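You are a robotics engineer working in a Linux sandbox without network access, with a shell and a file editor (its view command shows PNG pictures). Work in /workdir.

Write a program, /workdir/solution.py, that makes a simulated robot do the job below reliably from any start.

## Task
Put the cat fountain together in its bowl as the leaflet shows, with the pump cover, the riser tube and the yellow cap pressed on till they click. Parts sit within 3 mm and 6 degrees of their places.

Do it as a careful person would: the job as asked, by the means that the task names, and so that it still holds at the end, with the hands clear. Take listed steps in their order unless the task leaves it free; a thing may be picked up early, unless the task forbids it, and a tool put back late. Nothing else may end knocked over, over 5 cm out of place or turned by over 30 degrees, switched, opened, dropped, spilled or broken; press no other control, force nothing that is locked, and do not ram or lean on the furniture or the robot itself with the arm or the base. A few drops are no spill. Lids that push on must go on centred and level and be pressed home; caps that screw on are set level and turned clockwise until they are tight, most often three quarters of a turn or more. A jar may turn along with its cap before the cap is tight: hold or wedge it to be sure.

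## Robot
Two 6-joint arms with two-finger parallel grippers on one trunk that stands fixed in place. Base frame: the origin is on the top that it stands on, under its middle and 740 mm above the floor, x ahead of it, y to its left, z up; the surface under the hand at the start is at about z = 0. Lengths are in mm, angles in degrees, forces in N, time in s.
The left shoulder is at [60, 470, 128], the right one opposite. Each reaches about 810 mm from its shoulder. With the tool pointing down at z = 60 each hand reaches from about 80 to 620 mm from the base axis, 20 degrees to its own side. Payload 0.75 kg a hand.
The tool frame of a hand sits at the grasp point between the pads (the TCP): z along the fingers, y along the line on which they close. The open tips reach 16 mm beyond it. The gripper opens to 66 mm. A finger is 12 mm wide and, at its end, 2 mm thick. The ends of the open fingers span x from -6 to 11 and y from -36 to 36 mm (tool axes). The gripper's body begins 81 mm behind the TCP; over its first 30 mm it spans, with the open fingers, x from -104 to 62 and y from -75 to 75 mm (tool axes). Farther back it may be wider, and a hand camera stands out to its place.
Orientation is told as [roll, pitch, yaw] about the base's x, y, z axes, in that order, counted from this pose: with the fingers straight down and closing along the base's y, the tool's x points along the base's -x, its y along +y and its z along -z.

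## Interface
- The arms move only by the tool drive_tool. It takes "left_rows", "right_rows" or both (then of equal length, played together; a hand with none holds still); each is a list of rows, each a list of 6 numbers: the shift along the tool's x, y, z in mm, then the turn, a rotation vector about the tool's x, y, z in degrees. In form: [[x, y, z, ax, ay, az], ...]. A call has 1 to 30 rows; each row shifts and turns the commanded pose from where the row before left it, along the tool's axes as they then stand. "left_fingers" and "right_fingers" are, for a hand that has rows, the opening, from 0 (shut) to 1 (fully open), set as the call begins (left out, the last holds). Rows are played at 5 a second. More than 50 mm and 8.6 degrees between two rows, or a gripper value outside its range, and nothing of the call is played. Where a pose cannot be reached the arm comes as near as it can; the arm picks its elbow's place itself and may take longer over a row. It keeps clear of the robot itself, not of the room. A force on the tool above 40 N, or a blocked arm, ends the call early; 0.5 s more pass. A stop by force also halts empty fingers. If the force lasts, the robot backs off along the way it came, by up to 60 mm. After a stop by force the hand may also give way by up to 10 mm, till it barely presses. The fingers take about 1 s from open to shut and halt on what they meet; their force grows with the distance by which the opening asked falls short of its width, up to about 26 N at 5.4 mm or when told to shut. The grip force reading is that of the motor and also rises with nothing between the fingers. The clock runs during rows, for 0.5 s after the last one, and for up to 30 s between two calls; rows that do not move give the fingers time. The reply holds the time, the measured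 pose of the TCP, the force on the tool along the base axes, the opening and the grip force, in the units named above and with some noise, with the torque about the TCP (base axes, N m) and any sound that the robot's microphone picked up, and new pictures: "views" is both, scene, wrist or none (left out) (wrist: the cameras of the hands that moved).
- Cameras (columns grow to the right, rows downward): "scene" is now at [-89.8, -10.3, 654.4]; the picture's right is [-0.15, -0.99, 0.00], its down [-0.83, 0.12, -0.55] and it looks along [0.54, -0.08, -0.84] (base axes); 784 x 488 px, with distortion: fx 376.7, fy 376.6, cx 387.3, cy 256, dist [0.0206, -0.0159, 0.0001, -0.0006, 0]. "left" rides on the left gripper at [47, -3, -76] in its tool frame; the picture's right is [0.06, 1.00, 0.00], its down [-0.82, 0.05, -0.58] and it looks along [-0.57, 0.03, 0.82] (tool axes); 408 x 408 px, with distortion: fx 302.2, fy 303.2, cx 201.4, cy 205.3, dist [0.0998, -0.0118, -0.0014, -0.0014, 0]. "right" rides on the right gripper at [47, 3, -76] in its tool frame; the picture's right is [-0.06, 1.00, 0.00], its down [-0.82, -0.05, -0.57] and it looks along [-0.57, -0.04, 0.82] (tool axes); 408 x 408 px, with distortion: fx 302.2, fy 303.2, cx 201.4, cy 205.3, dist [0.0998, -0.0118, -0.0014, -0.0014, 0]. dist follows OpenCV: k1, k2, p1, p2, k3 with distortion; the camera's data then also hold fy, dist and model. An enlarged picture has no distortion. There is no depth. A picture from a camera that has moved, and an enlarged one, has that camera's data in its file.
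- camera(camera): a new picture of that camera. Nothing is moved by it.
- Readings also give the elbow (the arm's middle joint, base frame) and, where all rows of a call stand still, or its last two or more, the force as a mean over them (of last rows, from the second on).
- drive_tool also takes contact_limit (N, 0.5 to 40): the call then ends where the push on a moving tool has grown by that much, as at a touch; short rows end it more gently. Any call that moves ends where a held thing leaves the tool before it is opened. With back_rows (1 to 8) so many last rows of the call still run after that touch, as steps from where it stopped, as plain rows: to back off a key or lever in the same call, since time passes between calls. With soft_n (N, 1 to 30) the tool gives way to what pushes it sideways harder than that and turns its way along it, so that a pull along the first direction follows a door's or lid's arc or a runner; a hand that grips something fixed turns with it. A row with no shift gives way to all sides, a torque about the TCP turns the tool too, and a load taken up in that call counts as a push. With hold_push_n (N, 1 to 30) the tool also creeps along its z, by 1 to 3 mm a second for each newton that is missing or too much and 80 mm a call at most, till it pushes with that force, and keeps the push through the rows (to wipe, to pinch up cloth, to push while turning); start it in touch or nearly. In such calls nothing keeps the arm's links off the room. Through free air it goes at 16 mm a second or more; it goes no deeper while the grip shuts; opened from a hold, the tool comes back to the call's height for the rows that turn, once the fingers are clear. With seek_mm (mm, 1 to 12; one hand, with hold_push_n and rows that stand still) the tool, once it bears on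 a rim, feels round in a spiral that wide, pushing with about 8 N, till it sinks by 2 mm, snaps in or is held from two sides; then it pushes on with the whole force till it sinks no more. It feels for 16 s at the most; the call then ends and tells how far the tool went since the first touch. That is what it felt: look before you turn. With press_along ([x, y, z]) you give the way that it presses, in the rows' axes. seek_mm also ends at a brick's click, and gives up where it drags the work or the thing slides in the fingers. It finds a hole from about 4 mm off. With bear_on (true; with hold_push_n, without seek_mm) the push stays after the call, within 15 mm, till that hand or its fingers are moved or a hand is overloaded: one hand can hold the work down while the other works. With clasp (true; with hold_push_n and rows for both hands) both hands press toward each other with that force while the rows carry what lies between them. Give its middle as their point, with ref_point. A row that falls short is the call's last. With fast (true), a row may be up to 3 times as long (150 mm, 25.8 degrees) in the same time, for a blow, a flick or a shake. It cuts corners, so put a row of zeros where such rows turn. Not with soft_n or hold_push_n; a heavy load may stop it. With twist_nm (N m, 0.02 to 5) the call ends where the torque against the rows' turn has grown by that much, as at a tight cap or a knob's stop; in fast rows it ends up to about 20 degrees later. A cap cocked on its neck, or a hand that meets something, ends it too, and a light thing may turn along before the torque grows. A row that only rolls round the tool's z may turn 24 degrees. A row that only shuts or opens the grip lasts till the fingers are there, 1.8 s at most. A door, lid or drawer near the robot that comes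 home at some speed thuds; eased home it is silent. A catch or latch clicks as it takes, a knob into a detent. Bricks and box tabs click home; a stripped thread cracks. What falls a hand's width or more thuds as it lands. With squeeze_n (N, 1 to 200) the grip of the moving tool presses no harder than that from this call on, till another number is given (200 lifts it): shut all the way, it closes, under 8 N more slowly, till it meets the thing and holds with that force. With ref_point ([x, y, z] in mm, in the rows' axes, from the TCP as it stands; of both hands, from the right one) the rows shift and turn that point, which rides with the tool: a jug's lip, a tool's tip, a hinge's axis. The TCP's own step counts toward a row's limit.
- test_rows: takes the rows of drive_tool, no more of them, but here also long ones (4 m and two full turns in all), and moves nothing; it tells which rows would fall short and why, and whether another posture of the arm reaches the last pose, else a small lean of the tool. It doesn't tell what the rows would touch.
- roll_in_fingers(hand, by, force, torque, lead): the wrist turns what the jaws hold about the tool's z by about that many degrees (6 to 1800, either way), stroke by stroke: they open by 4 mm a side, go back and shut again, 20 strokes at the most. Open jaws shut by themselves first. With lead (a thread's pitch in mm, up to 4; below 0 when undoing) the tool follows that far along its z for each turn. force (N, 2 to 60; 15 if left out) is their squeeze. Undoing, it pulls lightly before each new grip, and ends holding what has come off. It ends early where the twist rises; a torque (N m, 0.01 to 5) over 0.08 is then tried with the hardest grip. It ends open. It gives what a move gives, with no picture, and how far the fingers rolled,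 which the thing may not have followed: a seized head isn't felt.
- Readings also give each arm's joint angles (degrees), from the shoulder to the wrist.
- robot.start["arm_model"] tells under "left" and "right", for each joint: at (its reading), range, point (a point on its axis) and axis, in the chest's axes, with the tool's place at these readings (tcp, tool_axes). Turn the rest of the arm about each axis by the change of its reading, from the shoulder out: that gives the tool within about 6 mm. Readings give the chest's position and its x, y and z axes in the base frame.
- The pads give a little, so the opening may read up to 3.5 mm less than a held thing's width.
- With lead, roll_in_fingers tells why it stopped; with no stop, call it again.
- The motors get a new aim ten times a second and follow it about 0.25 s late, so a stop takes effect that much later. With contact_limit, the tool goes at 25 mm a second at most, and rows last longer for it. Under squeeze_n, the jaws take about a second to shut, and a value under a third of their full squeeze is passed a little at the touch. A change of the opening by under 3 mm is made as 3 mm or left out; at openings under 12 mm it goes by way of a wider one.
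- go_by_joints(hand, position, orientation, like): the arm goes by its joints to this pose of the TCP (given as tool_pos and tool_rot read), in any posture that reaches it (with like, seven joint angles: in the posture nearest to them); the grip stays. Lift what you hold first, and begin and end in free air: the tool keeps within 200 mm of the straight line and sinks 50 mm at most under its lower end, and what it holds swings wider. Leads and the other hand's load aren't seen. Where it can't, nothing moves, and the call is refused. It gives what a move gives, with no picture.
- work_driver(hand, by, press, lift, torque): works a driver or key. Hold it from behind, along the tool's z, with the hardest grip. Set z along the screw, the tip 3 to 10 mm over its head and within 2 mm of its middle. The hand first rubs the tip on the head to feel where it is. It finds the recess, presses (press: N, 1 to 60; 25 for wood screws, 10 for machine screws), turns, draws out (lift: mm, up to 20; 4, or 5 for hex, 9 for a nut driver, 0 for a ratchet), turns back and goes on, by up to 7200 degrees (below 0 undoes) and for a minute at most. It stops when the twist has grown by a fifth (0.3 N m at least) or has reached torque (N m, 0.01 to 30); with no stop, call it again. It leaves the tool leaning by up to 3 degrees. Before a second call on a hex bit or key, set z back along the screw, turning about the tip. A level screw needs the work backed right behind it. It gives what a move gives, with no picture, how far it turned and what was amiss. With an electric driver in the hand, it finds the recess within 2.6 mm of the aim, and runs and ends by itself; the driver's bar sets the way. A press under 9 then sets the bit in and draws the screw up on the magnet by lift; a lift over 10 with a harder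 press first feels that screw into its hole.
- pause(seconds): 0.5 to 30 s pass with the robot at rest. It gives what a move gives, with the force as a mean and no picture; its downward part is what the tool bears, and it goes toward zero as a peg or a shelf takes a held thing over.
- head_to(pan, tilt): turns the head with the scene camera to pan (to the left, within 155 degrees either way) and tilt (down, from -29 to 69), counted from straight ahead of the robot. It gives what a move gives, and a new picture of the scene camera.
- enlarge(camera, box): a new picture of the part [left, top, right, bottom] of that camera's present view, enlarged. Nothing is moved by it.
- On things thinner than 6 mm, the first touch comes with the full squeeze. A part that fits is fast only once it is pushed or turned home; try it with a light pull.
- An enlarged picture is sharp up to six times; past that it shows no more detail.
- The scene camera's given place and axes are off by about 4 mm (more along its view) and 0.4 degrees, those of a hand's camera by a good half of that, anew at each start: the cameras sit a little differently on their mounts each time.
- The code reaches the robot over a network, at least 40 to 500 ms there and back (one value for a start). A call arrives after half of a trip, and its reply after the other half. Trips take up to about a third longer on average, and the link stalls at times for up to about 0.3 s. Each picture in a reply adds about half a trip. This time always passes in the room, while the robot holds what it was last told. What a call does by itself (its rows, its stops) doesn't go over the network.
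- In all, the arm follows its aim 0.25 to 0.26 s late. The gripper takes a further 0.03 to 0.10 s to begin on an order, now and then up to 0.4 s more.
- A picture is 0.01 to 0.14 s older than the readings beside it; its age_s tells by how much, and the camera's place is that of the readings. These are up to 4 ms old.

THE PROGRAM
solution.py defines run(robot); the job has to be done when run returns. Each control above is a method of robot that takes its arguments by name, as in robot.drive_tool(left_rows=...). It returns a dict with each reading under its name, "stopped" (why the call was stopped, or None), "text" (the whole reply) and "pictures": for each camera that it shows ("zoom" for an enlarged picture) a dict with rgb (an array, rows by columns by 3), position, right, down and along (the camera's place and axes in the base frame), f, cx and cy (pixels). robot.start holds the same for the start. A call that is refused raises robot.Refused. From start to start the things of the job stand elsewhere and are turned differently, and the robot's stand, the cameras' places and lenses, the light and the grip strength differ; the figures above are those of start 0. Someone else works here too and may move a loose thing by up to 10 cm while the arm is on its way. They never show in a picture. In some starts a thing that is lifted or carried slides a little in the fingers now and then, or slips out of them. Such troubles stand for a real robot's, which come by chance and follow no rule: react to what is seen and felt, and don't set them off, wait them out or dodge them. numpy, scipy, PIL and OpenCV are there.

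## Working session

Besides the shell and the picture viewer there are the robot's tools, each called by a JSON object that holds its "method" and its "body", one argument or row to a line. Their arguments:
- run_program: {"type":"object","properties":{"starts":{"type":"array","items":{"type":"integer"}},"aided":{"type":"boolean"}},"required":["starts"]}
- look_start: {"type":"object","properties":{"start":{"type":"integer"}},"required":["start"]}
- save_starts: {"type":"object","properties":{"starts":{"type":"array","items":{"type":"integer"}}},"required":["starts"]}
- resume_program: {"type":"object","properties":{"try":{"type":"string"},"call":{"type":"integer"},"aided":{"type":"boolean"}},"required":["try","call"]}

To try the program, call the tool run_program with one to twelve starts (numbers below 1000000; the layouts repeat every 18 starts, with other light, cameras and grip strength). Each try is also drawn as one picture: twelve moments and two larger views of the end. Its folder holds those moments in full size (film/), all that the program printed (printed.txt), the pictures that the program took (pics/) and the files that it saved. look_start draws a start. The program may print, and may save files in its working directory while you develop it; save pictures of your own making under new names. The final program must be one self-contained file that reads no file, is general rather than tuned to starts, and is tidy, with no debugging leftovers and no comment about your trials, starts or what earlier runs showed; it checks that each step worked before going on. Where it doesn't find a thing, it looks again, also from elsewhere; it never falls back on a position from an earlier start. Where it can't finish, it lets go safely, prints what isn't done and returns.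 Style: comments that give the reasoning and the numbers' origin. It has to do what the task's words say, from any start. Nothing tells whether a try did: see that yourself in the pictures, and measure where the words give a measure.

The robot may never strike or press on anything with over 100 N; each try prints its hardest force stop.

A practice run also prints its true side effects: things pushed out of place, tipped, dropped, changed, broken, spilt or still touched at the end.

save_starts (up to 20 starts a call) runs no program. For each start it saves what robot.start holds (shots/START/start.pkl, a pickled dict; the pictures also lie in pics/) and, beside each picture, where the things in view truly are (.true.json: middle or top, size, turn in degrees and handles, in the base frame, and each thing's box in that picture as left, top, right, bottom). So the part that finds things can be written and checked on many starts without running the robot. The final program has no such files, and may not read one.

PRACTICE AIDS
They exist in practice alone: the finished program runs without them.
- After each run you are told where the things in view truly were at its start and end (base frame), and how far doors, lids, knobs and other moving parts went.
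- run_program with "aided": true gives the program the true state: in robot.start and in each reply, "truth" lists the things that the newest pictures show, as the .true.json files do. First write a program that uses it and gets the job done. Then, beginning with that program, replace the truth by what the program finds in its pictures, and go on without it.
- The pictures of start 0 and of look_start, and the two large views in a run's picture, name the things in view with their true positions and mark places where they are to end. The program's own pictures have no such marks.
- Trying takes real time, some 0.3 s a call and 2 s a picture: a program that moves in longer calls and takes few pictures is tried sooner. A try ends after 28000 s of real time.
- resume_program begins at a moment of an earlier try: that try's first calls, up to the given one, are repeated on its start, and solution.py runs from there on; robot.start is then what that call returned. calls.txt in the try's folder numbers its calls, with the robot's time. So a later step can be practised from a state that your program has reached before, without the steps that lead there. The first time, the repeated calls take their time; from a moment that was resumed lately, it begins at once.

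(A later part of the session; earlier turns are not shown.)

```bash
cd /workdir/dev; cat m0_geom.py m2_fit.py
```

```text
import cv2
import numpy as np
from scipy.linalg import block_diag
from scipy.optimize import least_squares
from scipy.spatial.transform import Rotation

# ----------------------------------------------------------------------------
# Poses (mm and degrees throughout)
# ----------------------------------------------------------------------------

UP = np.array([0.0, 0.0, 1.0])
TOOL_DOWN = np.diag([-1.0, 1.0, -1.0])      # the tool's axes at roll = pitch = yaw = 0


def turn(vector):
    """Rotation matrix of a rotation vector."""
    return cv2.Rodrigues(np.radians(np.asarray(vector, float)))[0]


def turn_of(matrix):
    """Rotation vector of a rotation matrix."""
    return np.degrees(Rotation.from_matrix(matrix).as_rotvec())


def yawed(angle):
    return turn([0, 0, angle])


def pitched(angle):
    return turn([0, angle, 0])


def norm(v):
    return float(np.linalg.norm(v))


def unit(v):
    return v / np.maximum(np.linalg.norm(v, axis=-1, keepdims=True), 1e-9)


def heading(v):
    return float(np.degrees(np.arctan2(v[1], v[0])))


def wrap(angle, period=360.0):
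    return (angle + period / 2) % period - period / 2


def swing(a, b):
    """The smallest rotation that takes the unit vector a to b."""
    axis = np.cross(a, b)
    return turn(unit(axis) * np.degrees(np.arctan2(norm(axis), a @ b)))


class Pose:
    """A place p with axes R (columns)."""

    def __init__(self, p=(0, 0, 0), R=None):
        self.p = np.array(p, float)
        self.R = np.eye(3) if R is None else np.array(R, float)

    def __matmul__(self, other):
        return Pose(self.p + self.R @ other.p, self.R @ other.R)

    def __call__(self, points):
        return self.p + np.asarray(points, float) @ self.R.T

    def inv(self):
        return Pose(-self.R.T @ self.p, self.R.T)

    def shifted(self, by):
        return Pose(self.p + by, self.R)

    def raised(self, by):
        return self.shifted(UP * by)

    def nudged(self, step):
        """Shifted by step[:3] and turned about its own place by step[3:], in outer axes."""
        return Pose(self.p + step[:3], turn(step[3:]) @ self.R)

    def minus(self, other):
        """The step by which other is nudged to self."""
        return np.r_[self.p - other.p, turn_of(self.R @ other.R.T)]

    def upright(self):
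        return Pose(self.p, swing(self.R[:, 2], UP) @ self.R)

    @property
    def tilt(self):
        return float(np.degrees(np.arccos(np.clip(self.R[2, 2], -1, 1))))

    @property
    def yaw(self):
        return heading(self.upright().R[:, 0])


def turned(pose, angles):
    return [pose @ Pose(R=yawed(angle)) for angle in angles]


# ----------------------------------------------------------------------------
# Fitting a part's edges to a picture
# ----------------------------------------------------------------------------

def camera_pose(picture):
    u, _, vt = np.linalg.svd(np.column_stack([picture["right"], picture["down"], picture["along"]]))
    return Pose(picture["position"], u @ vt)


class View:
    """A picture as seen by a pinhole camera. pose has the axes right, down, along."""

    def __init__(self, picture):
        rgb = np.ascontiguousarray(picture["rgb"])
        self.f = float(picture["f"])
        self.centre = np.array([picture["cx"], picture["cy"]], float)
        self.size = np.array(rgb.shape[1::-1])
        self.hidden = np.zeros(rgb.shape[:2], np.uint8)     # pixels that tell nothing
        if picture.get("dist") is not None:
            lens = np.array([[self.f, 0, self.centre[0]], [0, picture["fy"], self.centre[1]], [0, 0, 1]])
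            plain = lens.copy()
            plain[1, 1] = self.f
            u, v = cv2.initUndistortRectifyMap(lens, np.array(picture["dist"], float), None, plain,
                                               tuple(map(int, self.size)), cv2.CV_32FC1)
            rgb = cv2.remap(rgb, u, v, cv2.INTER_CUBIC, borderMode=cv2.BORDER_REPLICATE)
            self.hidden[~self.inside(np.dstack([u, v]), 1)] = 1
        self.pose = camera_pose(picture)
        self.rgb = rgb
        self.image = cv2.GaussianBlur(rgb.astype(np.float32), (0, 0), 0.7)
        self._edge_maps = {}

    def local(self, points):
        return (np.asarray(points) - self.pose.p) @ self.pose.R

    def project(self, points):
        d = self.local(points)
        return self.centre + self.f * d[..., :2] / np.maximum(d[..., 2:], 1.0)

    def scale(self, point):
        """Pixels a millimetre at this point."""
        return self.f / max(self.local(point)[2], 1.0)

    def ray(self, uv):
        uv = np.asarray(uv, float)
        return np.concatenate([(uv - self.centre) / self.f, np.ones(uv.shape[:-1] + (1,))], -1) @ self.pose.R.T

    def on_level(self, uv, z):
        d = self.ray(uv)
        return self.pose.p + d * ((z - self.pose.p[2]) / d[..., 2:])

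    def inside(self, uv, margin=3):
        return ((uv > margin) & (uv < self.size - 1 - margin)).all(-1)

    def open_at(self, uv):
        ij = np.clip(np.round(uv).astype(int), 0, self.size - 1)
        return self.inside(uv) & (self.hidden[ij[..., 1], ij[..., 0]] == 0)

    def sample(self, uv, image=None):
        image = self.image if image is None else image
        grid = np.asarray(uv, np.float32).reshape(len(uv), -1, 2)
        out = cv2.remap(image, grid, None, cv2.INTER_LINEAR, borderMode=cv2.BORDER_REPLICATE)
        return out.reshape(uv.shape[:-1] + image.shape[2:])

    def hide(self, points, margin):
        """Marks the outline of these points, grown by margin pixels, as hidden."""
        hull = cv2.convexHull(np.clip(self.project(points), -9000, 9000).round().astype(np.int32))
        cv2.fillConvexPoly(self.hidden, hull, 1)
        cv2.polylines(self.hidden, [hull], True, 1, max(1, int(2 * margin)))

    def edge_maps(self, shrink, border):
        """For 8 directions, how much each pixel of the shrunk picture looks like an edge across it."""
        if shrink not in self._edge_maps:
            image = cv2.GaussianBlur(self.image, (0, 0), 0.3 + 0.3 * shrink)
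            gain = 12.0 / np.sqrt(cv2.blur(image.mean(2), (5, 5)) + 25.0)
            gx, gy = (cv2.Sobel(image, cv2.CV_32F, *d) * (gain[..., None] / 8) for d in ((1, 0), (0, 1)))
            xx, xy, yy = (gx * gx).sum(2), (gx * gy).sum(2), (gy * gy).sum(2)
            maps = []
            for a in np.arange(8) * np.pi / 8:
                across = np.maximum(np.cos(a) ** 2 * xx + np.sin(2 * a) * xy + np.sin(a) ** 2 * yy, 0)
                along = np.maximum(xx + yy - across, 0)
                strength = np.maximum(np.sqrt(across) - 1.5 * np.sqrt(along), 0)
                strength = strength / (strength + 5.0)
                # Less its surroundings, so that soft shadows count for little.
                strength -= 0.7 * cv2.GaussianBlur(strength, (0, 0), 2.0 + shrink)
                strength[self.hidden > 0] = 0.03
                strength = cv2.dilate(strength, np.ones((shrink + 1, shrink + 1), np.uint8))
                maps.append(strength[::shrink, ::shrink])
            self._edge_maps[shrink] = np.array(maps)
        if (shrink, border) not in self._edge_maps:
            self._edge_maps[shrink, border] = np.pad(self._edge_maps[shrink], ((0, 0), (border,) * 2, (border,) * 2), constant_values=0.03)
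        return self._edge_maps[shrink, border]

    def edges_near(self, uv, normal, reach):
        """Along each normal, the offset and strength of the likeliest edge within reach pixels."""
        offsets = np.arange(-reach - 1.5, reach + 1.51, 0.5)
        tangent = normal[:, ::-1] * [1, -1]
        grid = (uv[:, None, None] + offsets[None, :, None, None] * normal[:, None, None]
                + np.arange(-2.0, 2.1)[None, None, :, None] * tangent[:, None, None])
        profile = self.sample(grid).mean(2)
        gain = 12.0 / np.sqrt(profile.mean((1, 2)) + 25.0)
        slope = np.linalg.norm(profile[:, 4:] - profile[:, :-4], axis=2) * gain[:, None]
        offsets = offsets[2:-2]
        mid = slope[:, 1:-1]
        peak = (mid >= slope[:, :-2]) & (mid > slope[:, 2:])
        merit = peak * np.sqrt(mid) * np.exp(-(offsets[1:-1] / reach) ** 2)
        k, i = merit.argmax(1) + 1, np.arange(len(uv))
        a, b, c = slope[i, k - 1], slope[i, k], slope[i, k + 1]
        found = merit.max(1) > 0
        return (offsets[k] + np.clip(0.25 * (a - c) / np.minimum(a - 2 * b + c, -1e-6), -0.3, 0.3)) * found, b * found


class Shape:
    """A part, with its origin under its middle.

    profile: its outline (radius, height), which is turned about z; circles: the corners that show as
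    edges; sides: pairs of corners between which its outline shows; lines: other edges, each as two
    ends and the normals of the faces that meet there; blocks: boxes (low, high) that also hide things;
    marks: tells by radius and height which edges set it apart from the many other circles in the bowl.
    """
    CELLS = 4       # cells a millimetre in the map of the profile
    STEPS = np.r_[np.arange(0.5, 12, 0.5), np.arange(12, 200, 1.5)]

    def __init__(self, profile, circles=(), sides=(), lines=(), blocks=(), marks=lambda r, z: r < 0):
        self.circles, self.sides, self.blocks, self.marks = circles, sides, blocks, marks
        self.lines = [np.array(line, float) for line in lines]
        rings = [yawed(a) @ [r, 0, z] for r, z in profile for a in range(0, 360, 15 if r > 40 else 30)]
        self.corners = np.array(rings + [end for line in self.lines for end in line[:2]])
        self.radius, self.height = np.hypot(*self.corners.T[:2]).max(), self.corners[:, 2].max()
        self.middle = (self.corners.min(0) + self.corners.max(0)) / 2
        solid = np.zeros((int(self.height + 4) * self.CELLS, int(self.radius + 3) * self.CELLS), np.uint8)
        if profile:
            cv2.fillPoly(solid, [np.round(np.add(profile, [0, 1]) * self.CELLS * 16).astype(np.int32)], 1, shift=4)
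        self.solid = cv2.erode(solid, np.ones((3, 3), np.uint8))

    def weigh(self, points):
        """Which edge points are marks, and weights by which these count as much as all the rest."""
        marked = self.marks(np.hypot(points[:, 0], points[:, 1]), points[:, 2])
        return marked, np.where(marked, np.clip((~marked).sum() / (marked.sum() + 5), 1, 4), 1.0)

    def contains(self, points):
        """Which points (in the part's frame) lie inside it."""
        r = (np.hypot(points[..., 0], points[..., 1]) * self.CELLS + 0.5).astype(int)
        z = ((points[..., 2] + 1) * self.CELLS + 0.5).astype(int)
        inside = self.solid[np.clip(z, 0, len(self.solid) - 1), np.minimum(r, self.solid.shape[1] - 1)] > 0
        for low, high in self.blocks:
            inside |= ((points > np.add(low, 0.3)) & (points < np.subtract(high, 0.3))).all(-1)
        return inside

    def hides(self, points, eye):
        """Which points (in the part's frame) the part hides from eye."""
        return self.contains(points[:, None] + unit(eye - points)[:, None] * self.STEPS[None, :, None]).any(1)

    def edge_points(self, eye, spacing):
        """Points on the edges that face eye, about spacing mm apart, with the edges' directions."""
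        points, ways = [np.zeros((0, 3))], [np.zeros((0, 3))]

        def add_line(a, b):
            n = int(np.clip(norm(b - a) / spacing, 2, 60))
            points.append(a + (b - a) * ((np.arange(n) + 0.5) / n)[:, None])
            ways.append(np.tile(unit(b - a), (n, 1)))

        for r, z in self.circles:
            a = np.linspace(0, 2 * np.pi, int(np.clip(2 * np.pi * r / spacing, 16, 150)), endpoint=False)
            points.append(np.column_stack([r * np.cos(a), r * np.sin(a), np.full(len(a), z)]))
            ways.append(np.column_stack([-np.sin(a), np.cos(a), 0 * a]))
        for (r0, z0), (r1, z1) in self.sides:
            # The outline runs where the line of sight grazes the cone.
            c = (r0 + (r1 - r0) * (eye[2] - z0) / (z1 - z0)) / max(np.hypot(eye[0], eye[1]), 1e-6)
            if abs(c) < 0.95:
                for a in np.arctan2(eye[1], eye[0]) + np.arccos(c) * np.array([-1, 1]):
                    add_line(np.array([r0 * np.cos(a), r0 * np.sin(a), z0]), np.array([r1 * np.cos(a), r1 * np.sin(a), z1]))
        for line in self.lines:
            if (line[2:] @ unit(eye - line[0]) > 0.05).any():
                add_line(line[0], line[1])
        points, ways = np.concatenate(points), np.concatenate(ways)
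        seen = ~self.hides(points, eye)
        return points[seen], ways[seen]


def visible_edges(view, shape, pose, others=(), pixels=5.0):
    """The edge points of the part at pose that view can see past the other (shape, pose) pairs."""
    points, ways = shape.edge_points(pose.inv()(view.pose.p), pixels / view.scale(pose.p))
    seen = view.open_at(view.project(pose(points)))
    points, ways = points[seen], ways[seen]
    for other, place in others:
        into = place.inv()
        seen = ~other.hides(into(pose(points)), into(view.pose.p))
        points, ways = points[seen], ways[seen]
    return points, ways


def drawn(view, pose, points, ways):
    """Where the edge points lie in the picture, and the edges' normals there."""
    uv = view.project(pose(points))
    return uv, unit(view.project(pose(points + 0.1 * ways)) - uv)[:, ::-1] * [1, -1]


class Fit:
    """A fitted pose. share: the part of its edge points that lie on an edge of the picture."""

    def __init__(self, pose, share=0.0, count=0):
        self.pose, self.share, self.count, self.merit = pose, share, count, 0.0

    @property
    def evidence(self):
        """For comparing poses that show different edges: a bare outline fits as well as all of them, but tells less."""
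        return (self.share - 0.3) * self.count


def refine(view, shape, pose, prior, spread, others=(), reaches=(5, 4, 3, 2, 2, 1.5)):
    """Pulls the part's edges onto the picture's, held by the prior pose with its covariance."""
    stiffness = np.linalg.inv(spread)
    for k, reach in enumerate(reaches):
        if k % 3 == 0:
            points, ways = visible_edges(view, shape, pose, others)
            if len(points) < 12:
                return Fit(pose)
            marked, weights = shape.weigh(points)
        uv, normal = drawn(view, pose, points, ways)
        offset, strength = view.edges_near(uv, normal, reach)
        found = uv + normal * offset[:, None]
        trust = weights * np.clip((strength - 3.0) / 12.0, 0, 1)
        for _ in range(3):
            at = pose(points)
            d, uv = view.local(at), view.project(at)
            miss = ((found - uv) * normal).sum(1)
            pull = np.column_stack([normal * view.f, -(normal * (uv - view.centre)).sum(1)]) / d[:, 2:] @ view.pose.R.T
            slopes = np.hstack([pull, np.radians(np.cross(at - pose.p, pull))])
            # Neighbouring points err alike, so each counts as if good to 0.7 px only.
            weight = trust / (1 + (miss / max(0.4, reach / 4)) ** 2) / 0.7 ** 2
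            info = slopes.T @ (slopes * weight[:, None]) + stiffness
            pose = pose.nudged(np.linalg.solve(info, slopes.T @ (weight * miss) + stiffness @ prior.minus(pose)))
    on_edge = np.clip((strength - 3.0) / 5.0, 0, 1) * np.exp(-(miss / 0.8) ** 2)
    # Marks and other edges must both be there; a group of few points tells little.
    shares = [(on_edge[group].sum() + 4 * on_edge.mean()) / (group.sum() + 4) for group in (marked, ~marked)]
    return Fit(pose, float(np.sqrt(np.prod(shares))), len(points))


def best_shifts(view, shape, pose, span, others, keep):
    """Slides the part's edges over the picture by up to span mm: the best (merit, shift in pixels)."""
    points, ways = visible_edges(view, shape, pose, others, pixels=7.0)
    if len(points) < 10:
        return []
    span = span * view.scale(pose.p)
    shrink = 2 if span < 60 else 3
    n = int(span / shrink) + 1
    maps = view.edge_maps(shrink, n + 1)
    uv, normal = drawn(view, pose, points, ways)
    ways = np.round(np.arctan2(normal[:, 1], normal[:, 0]) * 8 / np.pi).astype(int) % 8
    total = np.zeros((2 * n + 1, 2 * n + 1), np.float32)
    weights = shape.weigh(points)[1]
    for (u, v), way, weight in zip(np.round(uv / shrink).astype(int), ways, (weights / weights.sum()).tolist()):
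        total += weight * maps[way, v + 1:v + 2 * n + 2, u + 1:u + 2 * n + 2]
    peaks = np.argwhere(total == cv2.dilate(total, np.ones((5, 5), np.uint8)))
    peaks = peaks[np.argsort(-total[tuple(peaks.T)])[:keep]]
    return [(total[v, u], (np.array([u, v]) - n) * shrink) for v, u in peaks]


def locate(view, shape, guesses, span, spread, others=(), level=True, tries=4, expected=None, judge=lambda fit: fit.merit):
    """The best fit within span mm of any of the guessed poses.

    With level the part keeps the guess's height while it is slid, else its distance from the camera.
    A fit away from the expected pose has to be clearly better than one near it.
    """
    starts = []
    for guess in guesses:
        middle = guess(shape.middle)
        # What hides the part at the guess says nothing about places far from it.
        for merit, shift in best_shifts(view, shape, guess, span, others if span < 50 else (), max(2, tries // len(guesses))):
            uv = view.project(middle) + shift
            to = view.on_level(uv, middle[2]) if level else view.pose.p + view.ray(uv) * view.local(middle)[2]
            starts.append((merit, guess.shifted(to - middle)))
    starts = [start for _, start in sorted(starts, key=lambda start: -start[0])[:tries]] + [expected or guesses[0]]
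    fits = [refine(view, shape, start, start, spread, others) for start in starts]
    for fit in fits:
        step = fit.pose.minus(expected or fit.pose)
        surprise = (norm(step[:3]) + shape.radius * np.radians(norm(step[3:]))) / span
        fit.merit = fit.share * min(fit.count / 60, 1) - min(0.04 * surprise, 0.12)
    return max(fits, key=judge)


def spread_of(across, up, tilt, spin, axes=np.eye(3)):
    """A pose's covariance from its standard deviations; tilt and spin are about the part's own axes."""
    return block_diag(np.diag([across, across, up]) ** 2, axes @ np.diag([tilt, tilt, spin]) ** 2 @ axes.T)
```

```bash
cd /workdir/dev; cat m3_parts.py m4_arm.py
```

```text
# ----------------------------------------------------------------------------
# The parts. Sizes were measured on pictures of each part from above, aside and below.
# ----------------------------------------------------------------------------

def slab(outline, low, high):
    """The edges of a flat piece whose outline runs anticlockwise."""
    corners = np.array(outline, float)
    ends = list(zip(corners, np.roll(corners, -1, 0)))
    outward = [np.r_[unit((b - a)[::-1] * [1, -1]), 0] for a, b in ends]
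    lines = []
    for k, ((a, b), out) in enumerate(zip(ends, outward)):
        lines += [((*a, high), (*b, high), out, UP), ((*a, low), (*b, low), out, -UP)]
        if np.cross(outward[k - 1], out)[2] > 0.7:
            lines.append(((*a, low), (*a, high), out, outward[k - 1]))
    return lines


def box(low, high):
    return slab([low[:2], (high[0], low[1]), high[:2], (low[0], high[1])], low[2], high[2])


def strokes(*points):
    """Edges on a face that looks up."""
    return [(a, b, UP, UP) for a, b in zip(points, points[1:])]


def around(lines, count):
    return [np.array(line, float) @ yawed(360 / count * k).T for k in range(count) for line in lines]


def arc(radius, chord, count):
    """The part of a circle that lies beyond x = chord."""
    a = np.linspace(-1, 1, count) * np.arccos(chord / radius)
    return np.column_stack([np.cos(a), np.sin(a)]) * radius


OVERTURNED = 50         # a part tilted by more cannot be taken in the usual way


class Part:
    """A kind of part.

    period: the turn after which it looks the same (0: round). The fingers take it at grip (x, and the
    tips' height), where it is width wide, with the tool's x at one of the headings grip_turns;
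    under the tips it reaches up to floor. In the fountain its underside lies at the height seat,
    having first met another part at the height lead; the fingertips cannot get lower than stop.
    push: for a part that clicks, the fingers' opening for pressing on its top, and that top's height.
    waist: if it can be stood up again, the height and width of the grip for that, and its tilt on its side.
    hollow: it is held from inside, by opening the fingers.
    """

    def __init__(self, name, shape, colour, period=0, grip=None, width=0.0, grip_turns=(0,), floor=0.0, rest=0.0,
                 seat=0.0, lead=0.0, stop=0.0, push=None, waist=None, hollow=False):
        self.name, self.shape, self.colour, self.period = name, shape, np.array(colour, float), period
        self.grip, self.width, self.grip_turns, self.floor = grip, width, grip_turns, floor
        self.rest, self.seat, self.lead, self.stop = rest, seat, lead, stop
        self.push, self.waist, self.hollow = push, waist, hollow

    def opening(self, spare):
        """The fingers' opening that clears it by spare mm."""
        return self.width - 11 if self.hollow else min(self.width + spare, OPEN)

    def fills(self, width):
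        """Whether fingers that halt at this width have it. The pads give a little; in a ring the depth counts too."""
        if self.hollow:
            return abs(width - self.width) < 7
        return (self.waist[1] if self.waist else self.width) - 4 < width < self.width + 3

    def alike(self, pose):
        """The poses in which the part looks as at this one."""
        return turned(pose, range(0, 360, self.period or 15))

    def apart(self, one, other):
        """How far its middle lies apart in these two poses; a cartridge's turn counts as well."""
        spin = abs(wrap(one.yaw - other.yaw)) if self.period == 360 else 0
        return norm(one(self.shape.middle) - other(self.shape.middle)) + np.radians(spin) * self.shape.radius

    def upended(self, pose):
        return pose @ Pose(UP * self.shape.height, pitched(180))

    def nearest_rest(self, tilt):
        """Of the tilts at which it stays lying on the table, the nearest."""
        return 0 if tilt < OVERTURNED or not self.waist else 180 if tilt > 135 else self.waist[2]

    def tipped(self, tilt):
        """Its axes when it has tipped over toward x. The impeller then lies on two of its blades."""
        return pitched(tilt) @ yawed(self.period / 2)

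    def resting(self, spot, axes):
        """The pose with these axes in which its middle is over the spot and its lowest corner at the spot's height."""
        return Pose(spot - np.r_[axes[:2] @ self.shape.middle, (self.shape.corners @ axes[2]).min()], axes)

    def grasps(self, source, goal):
        """The tool's poses in the part's frame for bringing it from source to goal, with their costs, the best first."""
        if source.tilt > OVERTURNED:
            tilts = source.tilt, goal.tilt
            grasps = [(0.3 * abs(more), self.waist_grasp(np.mean(tilts) + more, roll, tilts))
                      for more in (0, 4, -4, 8, -8, 15, -15, 25, -25) for roll in (0, 180)]
            if self is IMPELLER and abs(source.tilt - goal.tilt) < 30:
                # It is as long as it is wide, so beside the bowl's wall the fingers may close any way across it.
                grasps += [(15.0, self.waist_grasp(source.tilt, roll, tilts, 11)) for roll in range(0, 360, 30)]
            return grasps
        # The fingers are wedges, which have a poor hold inside a ring if they lean much.
        return [(0.5 * abs(lean) + 2.0 * self.hollow * max(0, abs(lean) - 15) + 0.05 * abs(wrap(angle, 90)), self.grasp(angle, lean))
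                for lean in (0, 5, -5, 10, -10, 15, -15, 20, -20, 25, -25, 30, -30, 35, -35, 40) for angle in self.grip_turns]

    def grasp(self, angle, lean):
        """A grasp from above that leans about the line on which the fingers close."""
        axes = yawed(angle) @ pitched(-lean) @ TOOL_DOWN
        # A leaning tip's lower corner, up to 8.5 mm from the pad's middle, has to clear the floor.
        tips = max(self.grip[1], self.floor + 1.5 + 8.5 * np.sin(np.radians(abs(lean))))
        depth = min(5.0, (self.shape.height - tips) / 2)
        return Pose([self.grip[0], 0, tips + depth * axes[2, 2] ** 2], axes) @ Pose([-PAD, 0, depth * -axes[2, 2] - TIP])

    def waist_grasp(self, lean, roll, tilts, height=None):
        """A grasp at any lean whose tips clear the table when the part lies at each of these tilts."""
        tool = Pose(UP * (height or self.waist[0]), self.tipped(lean).T @ yawed(roll) @ TOOL_DOWN) @ Pose([-PAD, 0, 6 - TIP])
        for tilt in tilts:
            up = self.tipped(tilt)[2]
            short = (self.shape.corners @ up).min() + 1.5 - (tool(finger_points(self.width)) @ up).min()
            tool = tool.shifted(up * max(short, 0))
        return tool


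BOWL = Part("bowl", Shape(
    [(0, 0), (74, 0), (78, 3), (86, 72), (80, 72), (79, 44), (73, 44), (72, 14), (66, 8), (31, 8), (31, 15), (26, 15),
     (24, 12), (24, 8), (0, 8)],
    circles=[(86, 72), (80, 72), (72, 14), (66, 8), (31, 15), (26, 15)]), (-0.35, -0.62, 0.36))
PUMP = Part("pump", Shape(
    [(0, 0), (21.5, 0), (23, 1.8), (23, 18.7), (13.4, 18.7), (13.4, 21.2), (12.4, 22), (12.2, 18.8), (7.8, 18.8),
     (6.5, 17.6), (6.5, 7), (0, 7)],
    circles=[(21.5, 0), (23, 1.8), (23, 18.7), (12.3, 22), (7.8, 18.8), (6.5, 17.6)], sides=[((23, 1.8), (23, 18.7))],
    marks=lambda r, z: r < 14),
    (-1.17, -0.13, 0.27), grip=(0, 9), width=46, floor=7, seat=7.2, lead=15, stop=15, waist=(10, 46, 90))
IMPELLER = Part("impeller", Shape(
    [(0, 0), (5, 0), (6, 1.2), (6, 12.6), (3.8, 12.6), (3.8, 22), (0, 22)],
    circles=[(6, 1.2), (6, 12.6), (3.8, 22)], sides=[((6, 1.2), (6, 12.6))],
    lines=around(box((3.8, -0.95, 12.6), (10.4, 0.95, 21.5)), 4),
    blocks=[((-10.4, -0.95, 12.6), (10.4, 0.95, 21.5)), ((-0.95, -10.4, 12.6), (0.95, 10.4, 21.5))]),
    (0.09, -0.10, 0.24), 90, grip=(0, 10), width=21, seat=14.5, lead=27, stop=30, waist=(16, 16, 80))
COVER = Part("pump cover", Shape(
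    [(15.1, 0), (23, 0), (23, 13), (22, 14), (4.7, 14), (4.7, 21.5), (3.4, 24), (0, 24), (0, 11), (14, 11), (14, 1)],
    circles=[(15.1, 0), (14, 1), (14, 11), (23, 0), (23, 13), (22, 14), (4.7, 14), (3.4, 24)],
    sides=[((23, 0), (23, 13)), ((4.7, 14), (4.7, 21.5))], marks=lambda r, z: r < 16),
    (-0.08, -0.15, 0.32), grip=(0, 2.5), width=46, seat=26.4, lead=31, stop=26, push=(24, 14), waist=(8, 46, 90))
# The foam is held from inside: any grip from outside squashes it, and then it does not go over the cover.
SLEEVE = Part("foam sleeve", Shape(
    [(25, 0), (29.5, 0), (29.5, 26), (23.75, 26), (23.75, 2)],
    circles=[(29.5, 0), (29.5, 26), (23.75, 26), (23.75, 2)], sides=[((29.5, 0), (29.5, 26))]),
    (-0.41, -0.38, 0.65), grip=(0, 18), width=35, seat=15, lead=40.4, stop=40.4, hollow=True)
RISER = Part("riser tube", Shape(
    [(5.9, 0), (7.3, 0), (7.3, 74), (6.2, 76), (5, 76), (5, 1)],
    circles=[(7.3, 0), (5.9, 0), (7.3, 74), (5, 76)], sides=[((7.3, 0), (7.3, 74)), ((7.3, 74), (6.2, 76))],
    marks=lambda r, z: np.abs(z - 38) > 35.5),
    (0.25, -0.10, 0.27), grip=(0, 50), width=14.6, rest=12, seat=40.4, lead=50.4, push=(8, 76),
    waist=(50, 14.6, 90))
CARRIER = Part("filter carrier", Shape(
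    [(10, 0), (77.5, 0), (79, 1.5), (79, 16), (76.5, 16), (76.5, 2.5), (14, 2.5), (14, 22), (8, 22), (8, 2)],
    circles=[(79, 1.5), (79, 16), (76.5, 16), (76.5, 2.5), (14, 22), (7.9, 22)], sides=[((14, 2.5), (14, 22))],
    lines=around(box((14, -1.6, 2.5), (76.5, 1.6, 12.4)), 2), blocks=[((-76.5, -1.6, 2.5), (76.5, 1.6, 12.4))],
    marks=lambda r, z: (r > 15) & (r < 76)),
    (0.25, -0.13, 0.31), 180, grip=(0, 6), width=28, grip_turns=(0, 20, -20, 40, -40), floor=2.5,
    seat=44, lead=116.4)
TAB = ((41.2, -12.7, 8), (48.8, 12.7, 18.9))
CARTRIDGE = Part("filter cartridge", Shape(
    [], lines=slab(np.vstack([arc(73.5, 3, 19), arc(17, 3, 7)[::-1]]), 0, 7.7) + box(*TAB), blocks=[TAB],
    marks=lambda r, z: z > 7.9),
    (-0.33, -0.14, 0.30), 360, grip=(45, 9.8), width=8, grip_turns=(90, 270), floor=8, seat=46.7, lead=66)
DISH = Part("drinking dish", Shape(
    [(10, 2), (77, 0), (79, 6), (85, 6), (85, 7.2), (14, 7.5), (14, 22), (8, 22), (8, 4)],
    circles=[(85, 7.2), (76.7, 7.2), (14, 22), (7.9, 22)], sides=[((14, 9), (14, 22))],
    lines=around(strokes((55, -1.5, 7.6), (69, -1.5, 7.2)) + strokes((55, 1.5, 7.6), (69, 1.5, 7.2)), 12),
    marks=lambda r, z: r < 70),
    (-0.27, -0.18, 0.26), 30, grip=(0, 10.5), width=28, grip_turns=(0, 15), floor=8.5, seat=66, lead=116.4)
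PETAL = [(12, 4.7, 5.1), (19.6, 8.3, 4.3), (22.9, 7.7, 4), (26.6, 3.4, 3.6)]
FLOWER = Part("flower", Shape(
    [(10, 0), (12, 0), (12, 18), (8, 18), (8, 2)], circles=[(12, 18), (8, 18)], sides=[((12, 6), (12, 18))],
    lines=around(strokes(*PETAL, (27.7, 0, 3.5), *[(x, -y, z) for x, y, z in PETAL[::-1]]), 6),
    marks=lambda r, z: r < 12.1),
    (-0.05, 0.24, 0.42), 60, grip=(0, 7), width=24, grip_turns=(0, 15, 30, 45), floor=5.2, seat=88, lead=116.4)
CAP = Part("yellow cap", Shape(
    [(8.8, 0), (11.5, 0), (11.5, 12), (8, 15.5), (0, 15.5), (0, 7), (7.6, 7), (7.6, 1.2)],
    circles=[(8.8, 0), (7.6, 1.2), (7.6, 7), (11.5, 0), (11.5, 12), (8, 15.5)], sides=[((11.5, 0), (11.5, 12))]),
    (-0.18, -0.02, -1.07), grip=(0, 2), width=23, seat=108.3, lead=116.4, stop=106, push=(0, 15.5), waist=(7, 23, 90))
# The leaflet's board leans back by 30 degrees from its front edge.
LEAFLET = Part("leaflet", Shape(
    [], lines=strokes((0, -210, 3), (153, -210, 265), (153, 210, 265), (0, 210, 3), (0, -210, 3))), (0.14, -0.11, 0.26), 360)
# The bowl's rim alone, which stays in sight whatever is in the bowl.
RIM = Shape([(0, 0), (74, 0), (86, 72), (0, 71)], circles=[(86, 72), (80, 72)])


# ----------------------------------------------------------------------------
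# The arms
# ----------------------------------------------------------------------------

# Link lengths, from arm_model with all joints turned back to zero.
ELBOW = np.array([59.55, 0.0, 300.0])
FOREARM, HAND = 300.0, 199.8
OPEN = 66.0             # full opening of the fingers
TIP = 16.0              # the tips reach this far beyond the TCP
PAD = 2.5               # middle of the pads along the tool's x: the tips span x from -6 to 11
SIGHT = unit(np.array([-0.57, 0.0, 0.82]))      # the hand camera's line of sight in the tool's axes
# Rough masses (kg) along the upper arm, forearm and hand; only the sag that they give is used.
UPPER_MASS, FORE_MASSES, HAND_MASS = (0.79, 0.7), ((0.32, 0.35), (0.41, 0.85)), (0.67, 0.475)
# Measured by moving each joint to and fro: it rests SAG degrees per N m of weight beyond its
# command, and friction holds it STICK degrees short (at the shoulder more under load).
SAG = np.array([0.0, 0.172, 0.155, 0.0, 0.0, 0.0])
STICK = np.array([0.26, 0.07, 0.45, 0.1, 0.08, 0.22])
STICK_LOADED = np.array([0.0, 0.095, 0.0, 0.0, 0.0, 0.0])
STIFFNESS = np.array([43.0, 265.0, 227.0, 10.0, 37.0, 10.0])        # N m a radian, from pushing on the table
RANGES = np.array([(-172, -101, 5, -172, -102, -172), (172, 67, 175, 172, 123, 172)])     # 3 degrees inside arm_model's


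def rows_through(*poses):
    """The rows that take the tool from the first pose through the others."""
    return [(b.minus(a).reshape(2, 3) @ a.R).ravel().tolist() for a, b in zip(poses, poses[1:])]


class Trouble(Exception):
    """A step did not go as it should."""


class Arm:
    """One arm. Poses are true ones: the joint readings' offsets are taken out once they are known."""

    def __init__(self, rig, hand):
        self.rig, self.hand = rig, hand
        model = rig.reply["arm_model"][hand]
        self.shoulder = np.add(rig.reply["chest position"], model["point"][1]).round()
        self.side = 1 if hand == "right" else -1
        self.offsets = np.zeros(6)          # true joint angles less their readings
        self.command, self.command_known = self.read_pose(rig.reply), False
        self.q = self.solve(self.command)   # joint readings
        self.mounts = []                    # the camera in the tool's frame, as told
        self.mount_error = np.zeros(6)
        self.calibrated = False
        self.width = OPEN
        self.take(rig.reply)

    # Kinematics

    def chain(self, q):
        """The tool's pose for these joint angles, and each joint's axis and place."""
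        waist = yawed(self.side * q[0])
        upper = waist @ pitched(q[1])
        fore = upper @ pitched(q[2])
        rolled = fore @ yawed(self.side * q[3])
        hand = rolled @ pitched(q[4])
        elbow = self.shoulder + upper @ ELBOW
        wrist = elbow + fore[:, 2] * FOREARM
        axes = np.array([self.side * UP, waist[:, 1], waist[:, 1], self.side * fore[:, 2], rolled[:, 1], self.side * hand[:, 2]])
        places = np.array([self.shoulder, self.shoulder, elbow, wrist, wrist, wrist])
        return Pose(wrist + hand[:, 2] * HAND, hand @ yawed(self.side * q[5])), axes, places

    def solve(self, pose):
        """Joint angles for a pose of the tool, elbow up. Beyond reach the arm is just stretched."""
        wrist = pose.p - HAND * pose.R[:, 2] - self.shoulder
        upper, crank = norm(ELBOW), np.arctan2(ELBOW[0], ELBOW[2])
        bend = np.arccos(np.clip((wrist @ wrist - upper ** 2 - FOREARM ** 2) / (2 * upper * FOREARM), -1, 1))
        lift = (np.arctan2(norm(wrist[:2]), wrist[2]) - crank
                - np.arctan2(FOREARM * np.sin(bend), upper + FOREARM * np.cos(bend)))
        waist, lift, bend = heading(wrist), np.degrees(lift), np.degrees(bend + crank)
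        m = (yawed(waist) @ pitched(lift + bend)).T @ pose.R
        roll, pitch, spin = np.degrees([np.arctan2(m[1, 2], m[0, 2]), np.arccos(np.clip(m[2, 2], -1, 1)),
                                        np.arctan2(m[2, 1], -m[2, 0])])
        return np.array([self.side * waist, lift, bend, self.side * roll, pitch, self.side * spin])

    def ease(self, pose):
        """Degrees that the tightest joint has to spare at this pose.

        The limits lie a little inside the joints' ranges, and keep the elbow and wrist from
        getting straight, where small moves of the tool take large ones of the joints.
        """
        q = self.solve(pose)
        return float(np.minimum(q - [-150, -95, 30, -80, 15, -165], [150, 65, 172, 80, 120, 165] - q).min())

    def lever(self, q, point):
        """Millimetres that the point moves for a degree of each joint (3 by 6)."""
        _, axes, places = self.chain(q)
        return np.radians(np.cross(axes, point - places)).T

    def aim(self, q, way):
        """The command under which the joints come to rest at q, each moving its way (-1 to 1)."""
        tool, axes, (_, shoulder, elbow, wrist, _, _) = self.chain(q)
        beyond = [(m, elbow + (wrist - elbow) * at) for m, at in FORE_MASSES]
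        beyond.append((HAND_MASS[0], wrist + (tool.p - wrist) * HAND_MASS[1]))
        upper = (UPPER_MASS[0], shoulder + (elbow - shoulder) * UPPER_MASS[1])
        load = np.zeros(6)
        for j, place, masses in ((1, shoulder, beyond + [upper]), (2, elbow, beyond)):
            load[j] = sum(m * axes[j] @ np.cross(at - place, -9.81e-3 * UP) for m, at in masses)
        return q - SAG * load + way * (STICK + STICK_LOADED * np.abs(load))

    # Readings

    def read_pose(self, reply):
        axes = Rotation.from_euler("xyz", reply[self.hand + "_tool_rot"], degrees=True).as_matrix()
        return Pose(reply[self.hand + "_tool_pos"], axes @ TOOL_DOWN)

    def take(self, reply):
        pose = self.read_pose(reply)
        self.q = self.solve(pose)
        self.width = reply[self.hand + "_gripper_width"]
        self.force = np.array(reply[self.hand + "_wrist_force"])
        if self.hand in reply.get("pictures", {}):
            self.mounts.append(pose.inv() @ camera_pose(reply["pictures"][self.hand]))

    @property
    def pose(self):
        return self.chain(self.q + self.offsets)[0]

    @property
    def told_mount(self):
        return Pose(np.mean([m.p for m in self.mounts], 0), Rotation.from_matrix([m.R for m in self.mounts]).mean().as_matrix())

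    @property
    def mount(self):
        return self.told_mount.nudged(self.mount_error)

    def pieces(self):
        """Points that span the motor behind the shoulder, the upper arm, the forearm and the hand."""
        tool, _, (_, shoulder, elbow, wrist, _, _) = self.chain(self.q + self.offsets)
        cube = np.array([(x, y, z) for x in (-45, 45) for y in (-45, 45) for z in (-45, 45)])
        links = [np.vstack([a + cube, b + cube]) for a, b in ((shoulder - [130, 0, 80], shoulder), (shoulder, elbow), (elbow, wrist))]
        return links + [tool(np.vstack([hand_points(OPEN), finger_points(OPEN)]))]

    def view(self, picture):
        """The hand camera's picture, at its true pose and with the fingers marked as hidden."""
        view = View(picture)
        self.q = view.joints = self.solve(view.pose @ self.told_mount.inv())
        view.tool = self.pose
        view.pose = view.tool @ self.mount
        # A finger's outline (x, z, thickness) as this camera shows it, a little enlarged.
        outline = [(-1.5, 16.5, 2.5), (10, 16.5, 2.5), (-12, -46, 20), (21, -32, 16), (36, -60, 22)]
        for side in (-1, 1):
            corners = [(x, side * (self.width / 2 + y), z) for x, z, thick in outline for y in (0, thick)]
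            view.hide(view.tool(corners), view.f * (0.016 if self.calibrated else 0.06))
        return view

    def look(self, points=None, margin=10.0):
        """A picture, enlarged to these points and margin mm around them."""
        if points is None:
            return self.view(self.rig.robot.camera(camera=self.hand)["pictures"][self.hand])
        return self.view(self.rig.enlarged(self.hand, self.pose @ self.mount, points, margin))

    # Moves

    def play(self, commands, width=None, **options):
        """Sends the arm through these joint commands, one to a row."""
        goals = [self.command]
        for q in commands:
            last, step = goals[-1], self.chain(np.clip(q, *RANGES))[0].minus(goals[-1])
            pieces = int(max(norm(step[:3]) / 48, norm(step[3:]) / 8.3)) + 1      # a row's limits
            goals += [last.nudged(step * (k + 1) / pieces) for k in range(pieces)]
        if width is not None:
            options[self.hand + "_fingers"] = float(np.clip(width / OPEN, 0, 1))
        views = options.pop("views", "none")
        for k in range(1, len(goals), 30):
            options[self.hand + "_rows"] = rows_through(self.command, *goals[k:k + 30])
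            reply = self.rig.call("drive_tool", views=views if k + 30 >= len(goals) else "none", **options)
            self.command = goals[k:k + 30][-1]
            # After a stop, or a row that fell short, the robot counts on from a command of its own.
            if reply["stopped"] or "out of reach" in reply["text"] and norm(self.read_pose(reply).p - self.command.p) > 15:
                self.command, self.command_known = self.chain(self.aim(self.q, 0.0))[0], False
                raise Trouble(f"the {self.hand} arm was stopped: {reply['stopped'] or 'out of reach'}")
        return reply

    def follow(self, path, **options):
        """Leads the joints through the readings in path, each commanded ahead by its friction."""
        path = np.array([self.q] + list(path))
        way, commands = np.zeros(6), []
        for k in range(1, len(path)):
            change = path[min(k + 1, len(path) - 1)] - path[k - 1]
            way = np.where(np.abs(change) > 0.03, np.sign(change), way)
            commands.append(self.aim(path[k], way))
        # Two rows to catch up. Then the commands go to the middle of the friction's band, where
        # the joints do not creep.
        return self.play(commands + commands[-1:] * 2 + [self.aim(path[-1], 0.0)], **options)

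    def move(self, *goals, speed=150.0, **options):
        """Straight lines through the goals, gently started and ended."""
        poses = [self.pose, *goals]
        steps = [b.minus(a) for a, b in zip(poses, goals)]
        spins = np.diff([self.solve(pose)[5] for pose in poses])
        times = np.cumsum([0.0] + [max(norm(step[:3]) / speed, max(norm(step[3:]), abs(spin)) / 28.0, 1e-3)
                                   for step, spin in zip(steps, spins)])
        shares = np.linspace(0, 1, int(times[-1] * 5 * 1.3) + 2)[1:]
        path = []
        for at in np.interp(shares - 0.3 * np.sin(2 * np.pi * shares) / (2 * np.pi), times / times[-1], range(len(poses))):
            k = min(int(at), len(steps) - 1)
            path.append(self.solve(poses[k].nudged(steps[k] * (at - k))) - self.offsets)
        return self.follow(path, **options)

    def jump(self, goal):
        """Goes there by the joints. Rows count from the command, which only this makes known."""
        q = self.aim(self.solve(goal) - self.offsets, 0.0)
        command = self.chain(q)[0]
        angles = Rotation.from_matrix(command.R @ TOOL_DOWN).as_euler("xyz", degrees=True)
        self.rig.call("go_by_joints", hand=self.hand, position=command.p.tolist(), orientation=angles.tolist(),
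                      like=np.insert(q, 2, 0.0).tolist())
        self.command, self.command_known = command, True

    def admits(self, *goals):
        """Whether the robot lets the arm go through these poses, which it does not near its own body."""
        rows = rows_through(self.command, *(self.chain(self.aim(self.solve(goal) - self.offsets, 0.0))[0] for goal in goals))
        return "fall short" not in self.rig.robot.test_rows(**{self.hand + "_rows": rows})["text"]

    def line_up(self, point, goal, within=0.4):
        """Turns the wrist till a dip of the shoulder will take a point (tool frame) to goal.

        Waist and elbow move in jerks of a millimetre or two, so they are left standing. The wrist
        follows small commands with some scatter, so it may need a few goes.
        """
        command, extra = self.solve(self.command), np.zeros(2)
        for attempt in range(12):
            lever = self.lever(self.q + self.offsets, self.pose(point))[:, [1, 3, 4]]
            step = np.linalg.solve(lever, goal - self.pose(point))[1:]
            miss = step * np.linalg.norm(lever[:, 1:], axis=0)
            off = np.abs(miss) > within + 0.03 * attempt
            if not off.any():
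                return
            before = self.q[3:5]
            command[3:5] = np.where(off, before + step + np.sign(step) * (0.06 + extra), before)
            self.play([command] * 2)
            extra = np.where(off & (np.abs(self.q[3:5] - before) < 0.07), extra + 0.06, 0.0)

    def dip(self, depth):
        """Lowers the tool by the shoulder alone, so that it stays lined up."""
        command, q = self.solve(self.command), self.q.copy()
        rate = self.lever(q + self.offsets, self.pose.p)[2, 1]
        commands = []
        for share in (0.0, 0.35, 0.7, 1.0, 1.0):
            command[1] = self.aim(q - np.eye(6)[1] * share * depth / rate, 1.0)[1]
            commands.append(command.copy())
        return self.play(commands)

    def press(self, point, force):
        """Bears straight down on a point with about this force.

        It lets up in the same call: under a lasting push the soft wrist creeps aside.
        """
        torque = -np.degrees(self.lever(self.q + self.offsets, point)[2]) * force / 1000
        rest = self.aim(self.q, 0.0)
        push = self.aim(self.q, np.clip(torque, -1, 1)) - rest + np.degrees(torque / STIFFNESS)
        self.play([rest + push * share for share in (0.5, 1.0, 1.0, 0.3, 0.0)])

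    def fingers(self, width):
        """Sets the opening, and waits for the fingers: they take about 1 s for the whole way."""
        self.play([self.solve(self.command)] * 5, width=width)

    def facing(self, point, lean=0.0, roll=0.0):
        """Tool axes at point: the tips lean away from the shoulder; roll 0 has the camera on its side."""
        return yawed(heading(point - self.shoulder)) @ pitched(-lean) @ yawed(roll) @ TOOL_DOWN


class Rig:
    """The robot, with its latest readings."""

    def __init__(self, robot):
        self.robot, self.reply = robot, robot.start
        self.lenses = {name: (p["f"], np.array([p["cx"], p["cy"]]), np.array(p["rgb"].shape[1::-1]))
                       for name, p in robot.start["pictures"].items()}
        self.arms = [Arm(self, "right"), Arm(self, "left")]
        self.snaps = 0          # how many clicks the microphone has picked up

    def call(self, name, **arguments):
        self.reply = getattr(self.robot, name)(**arguments)
        for arm in self.arms:
            arm.take(self.reply)
        self.snaps += "snap" in str(self.reply.get("heard"))
        if self.reply.get("heard"): note("heard", self.reply["heard"])
        return self.reply

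    def enlarged(self, camera, pose, points, margin):
        f, centre, size = self.lenses[camera]
        d = pose.inv()(np.reshape(points, (-1, 3)))
        uv = centre + f * d[:, :2] / np.maximum(d[:, 2:], 20.0)
        low, high = np.clip(uv.min(0), 0, size), np.clip(uv.max(0), 0, size)
        # The box has the picture's shape, and is enlarged six times at most.
        part = np.clip(((high - low + 2 * margin * f / max(d[:, 2].mean(), 20.0)) / size).max(), 1 / 6, 1.0)
        corner = np.clip((low + high - size * part) / 2, 0, size * (1 - part))
        box = np.r_[corner, corner + size * part].round().astype(int).tolist()
        return self.robot.enlarge(camera=camera, box=box)["pictures"]["zoom"]
```

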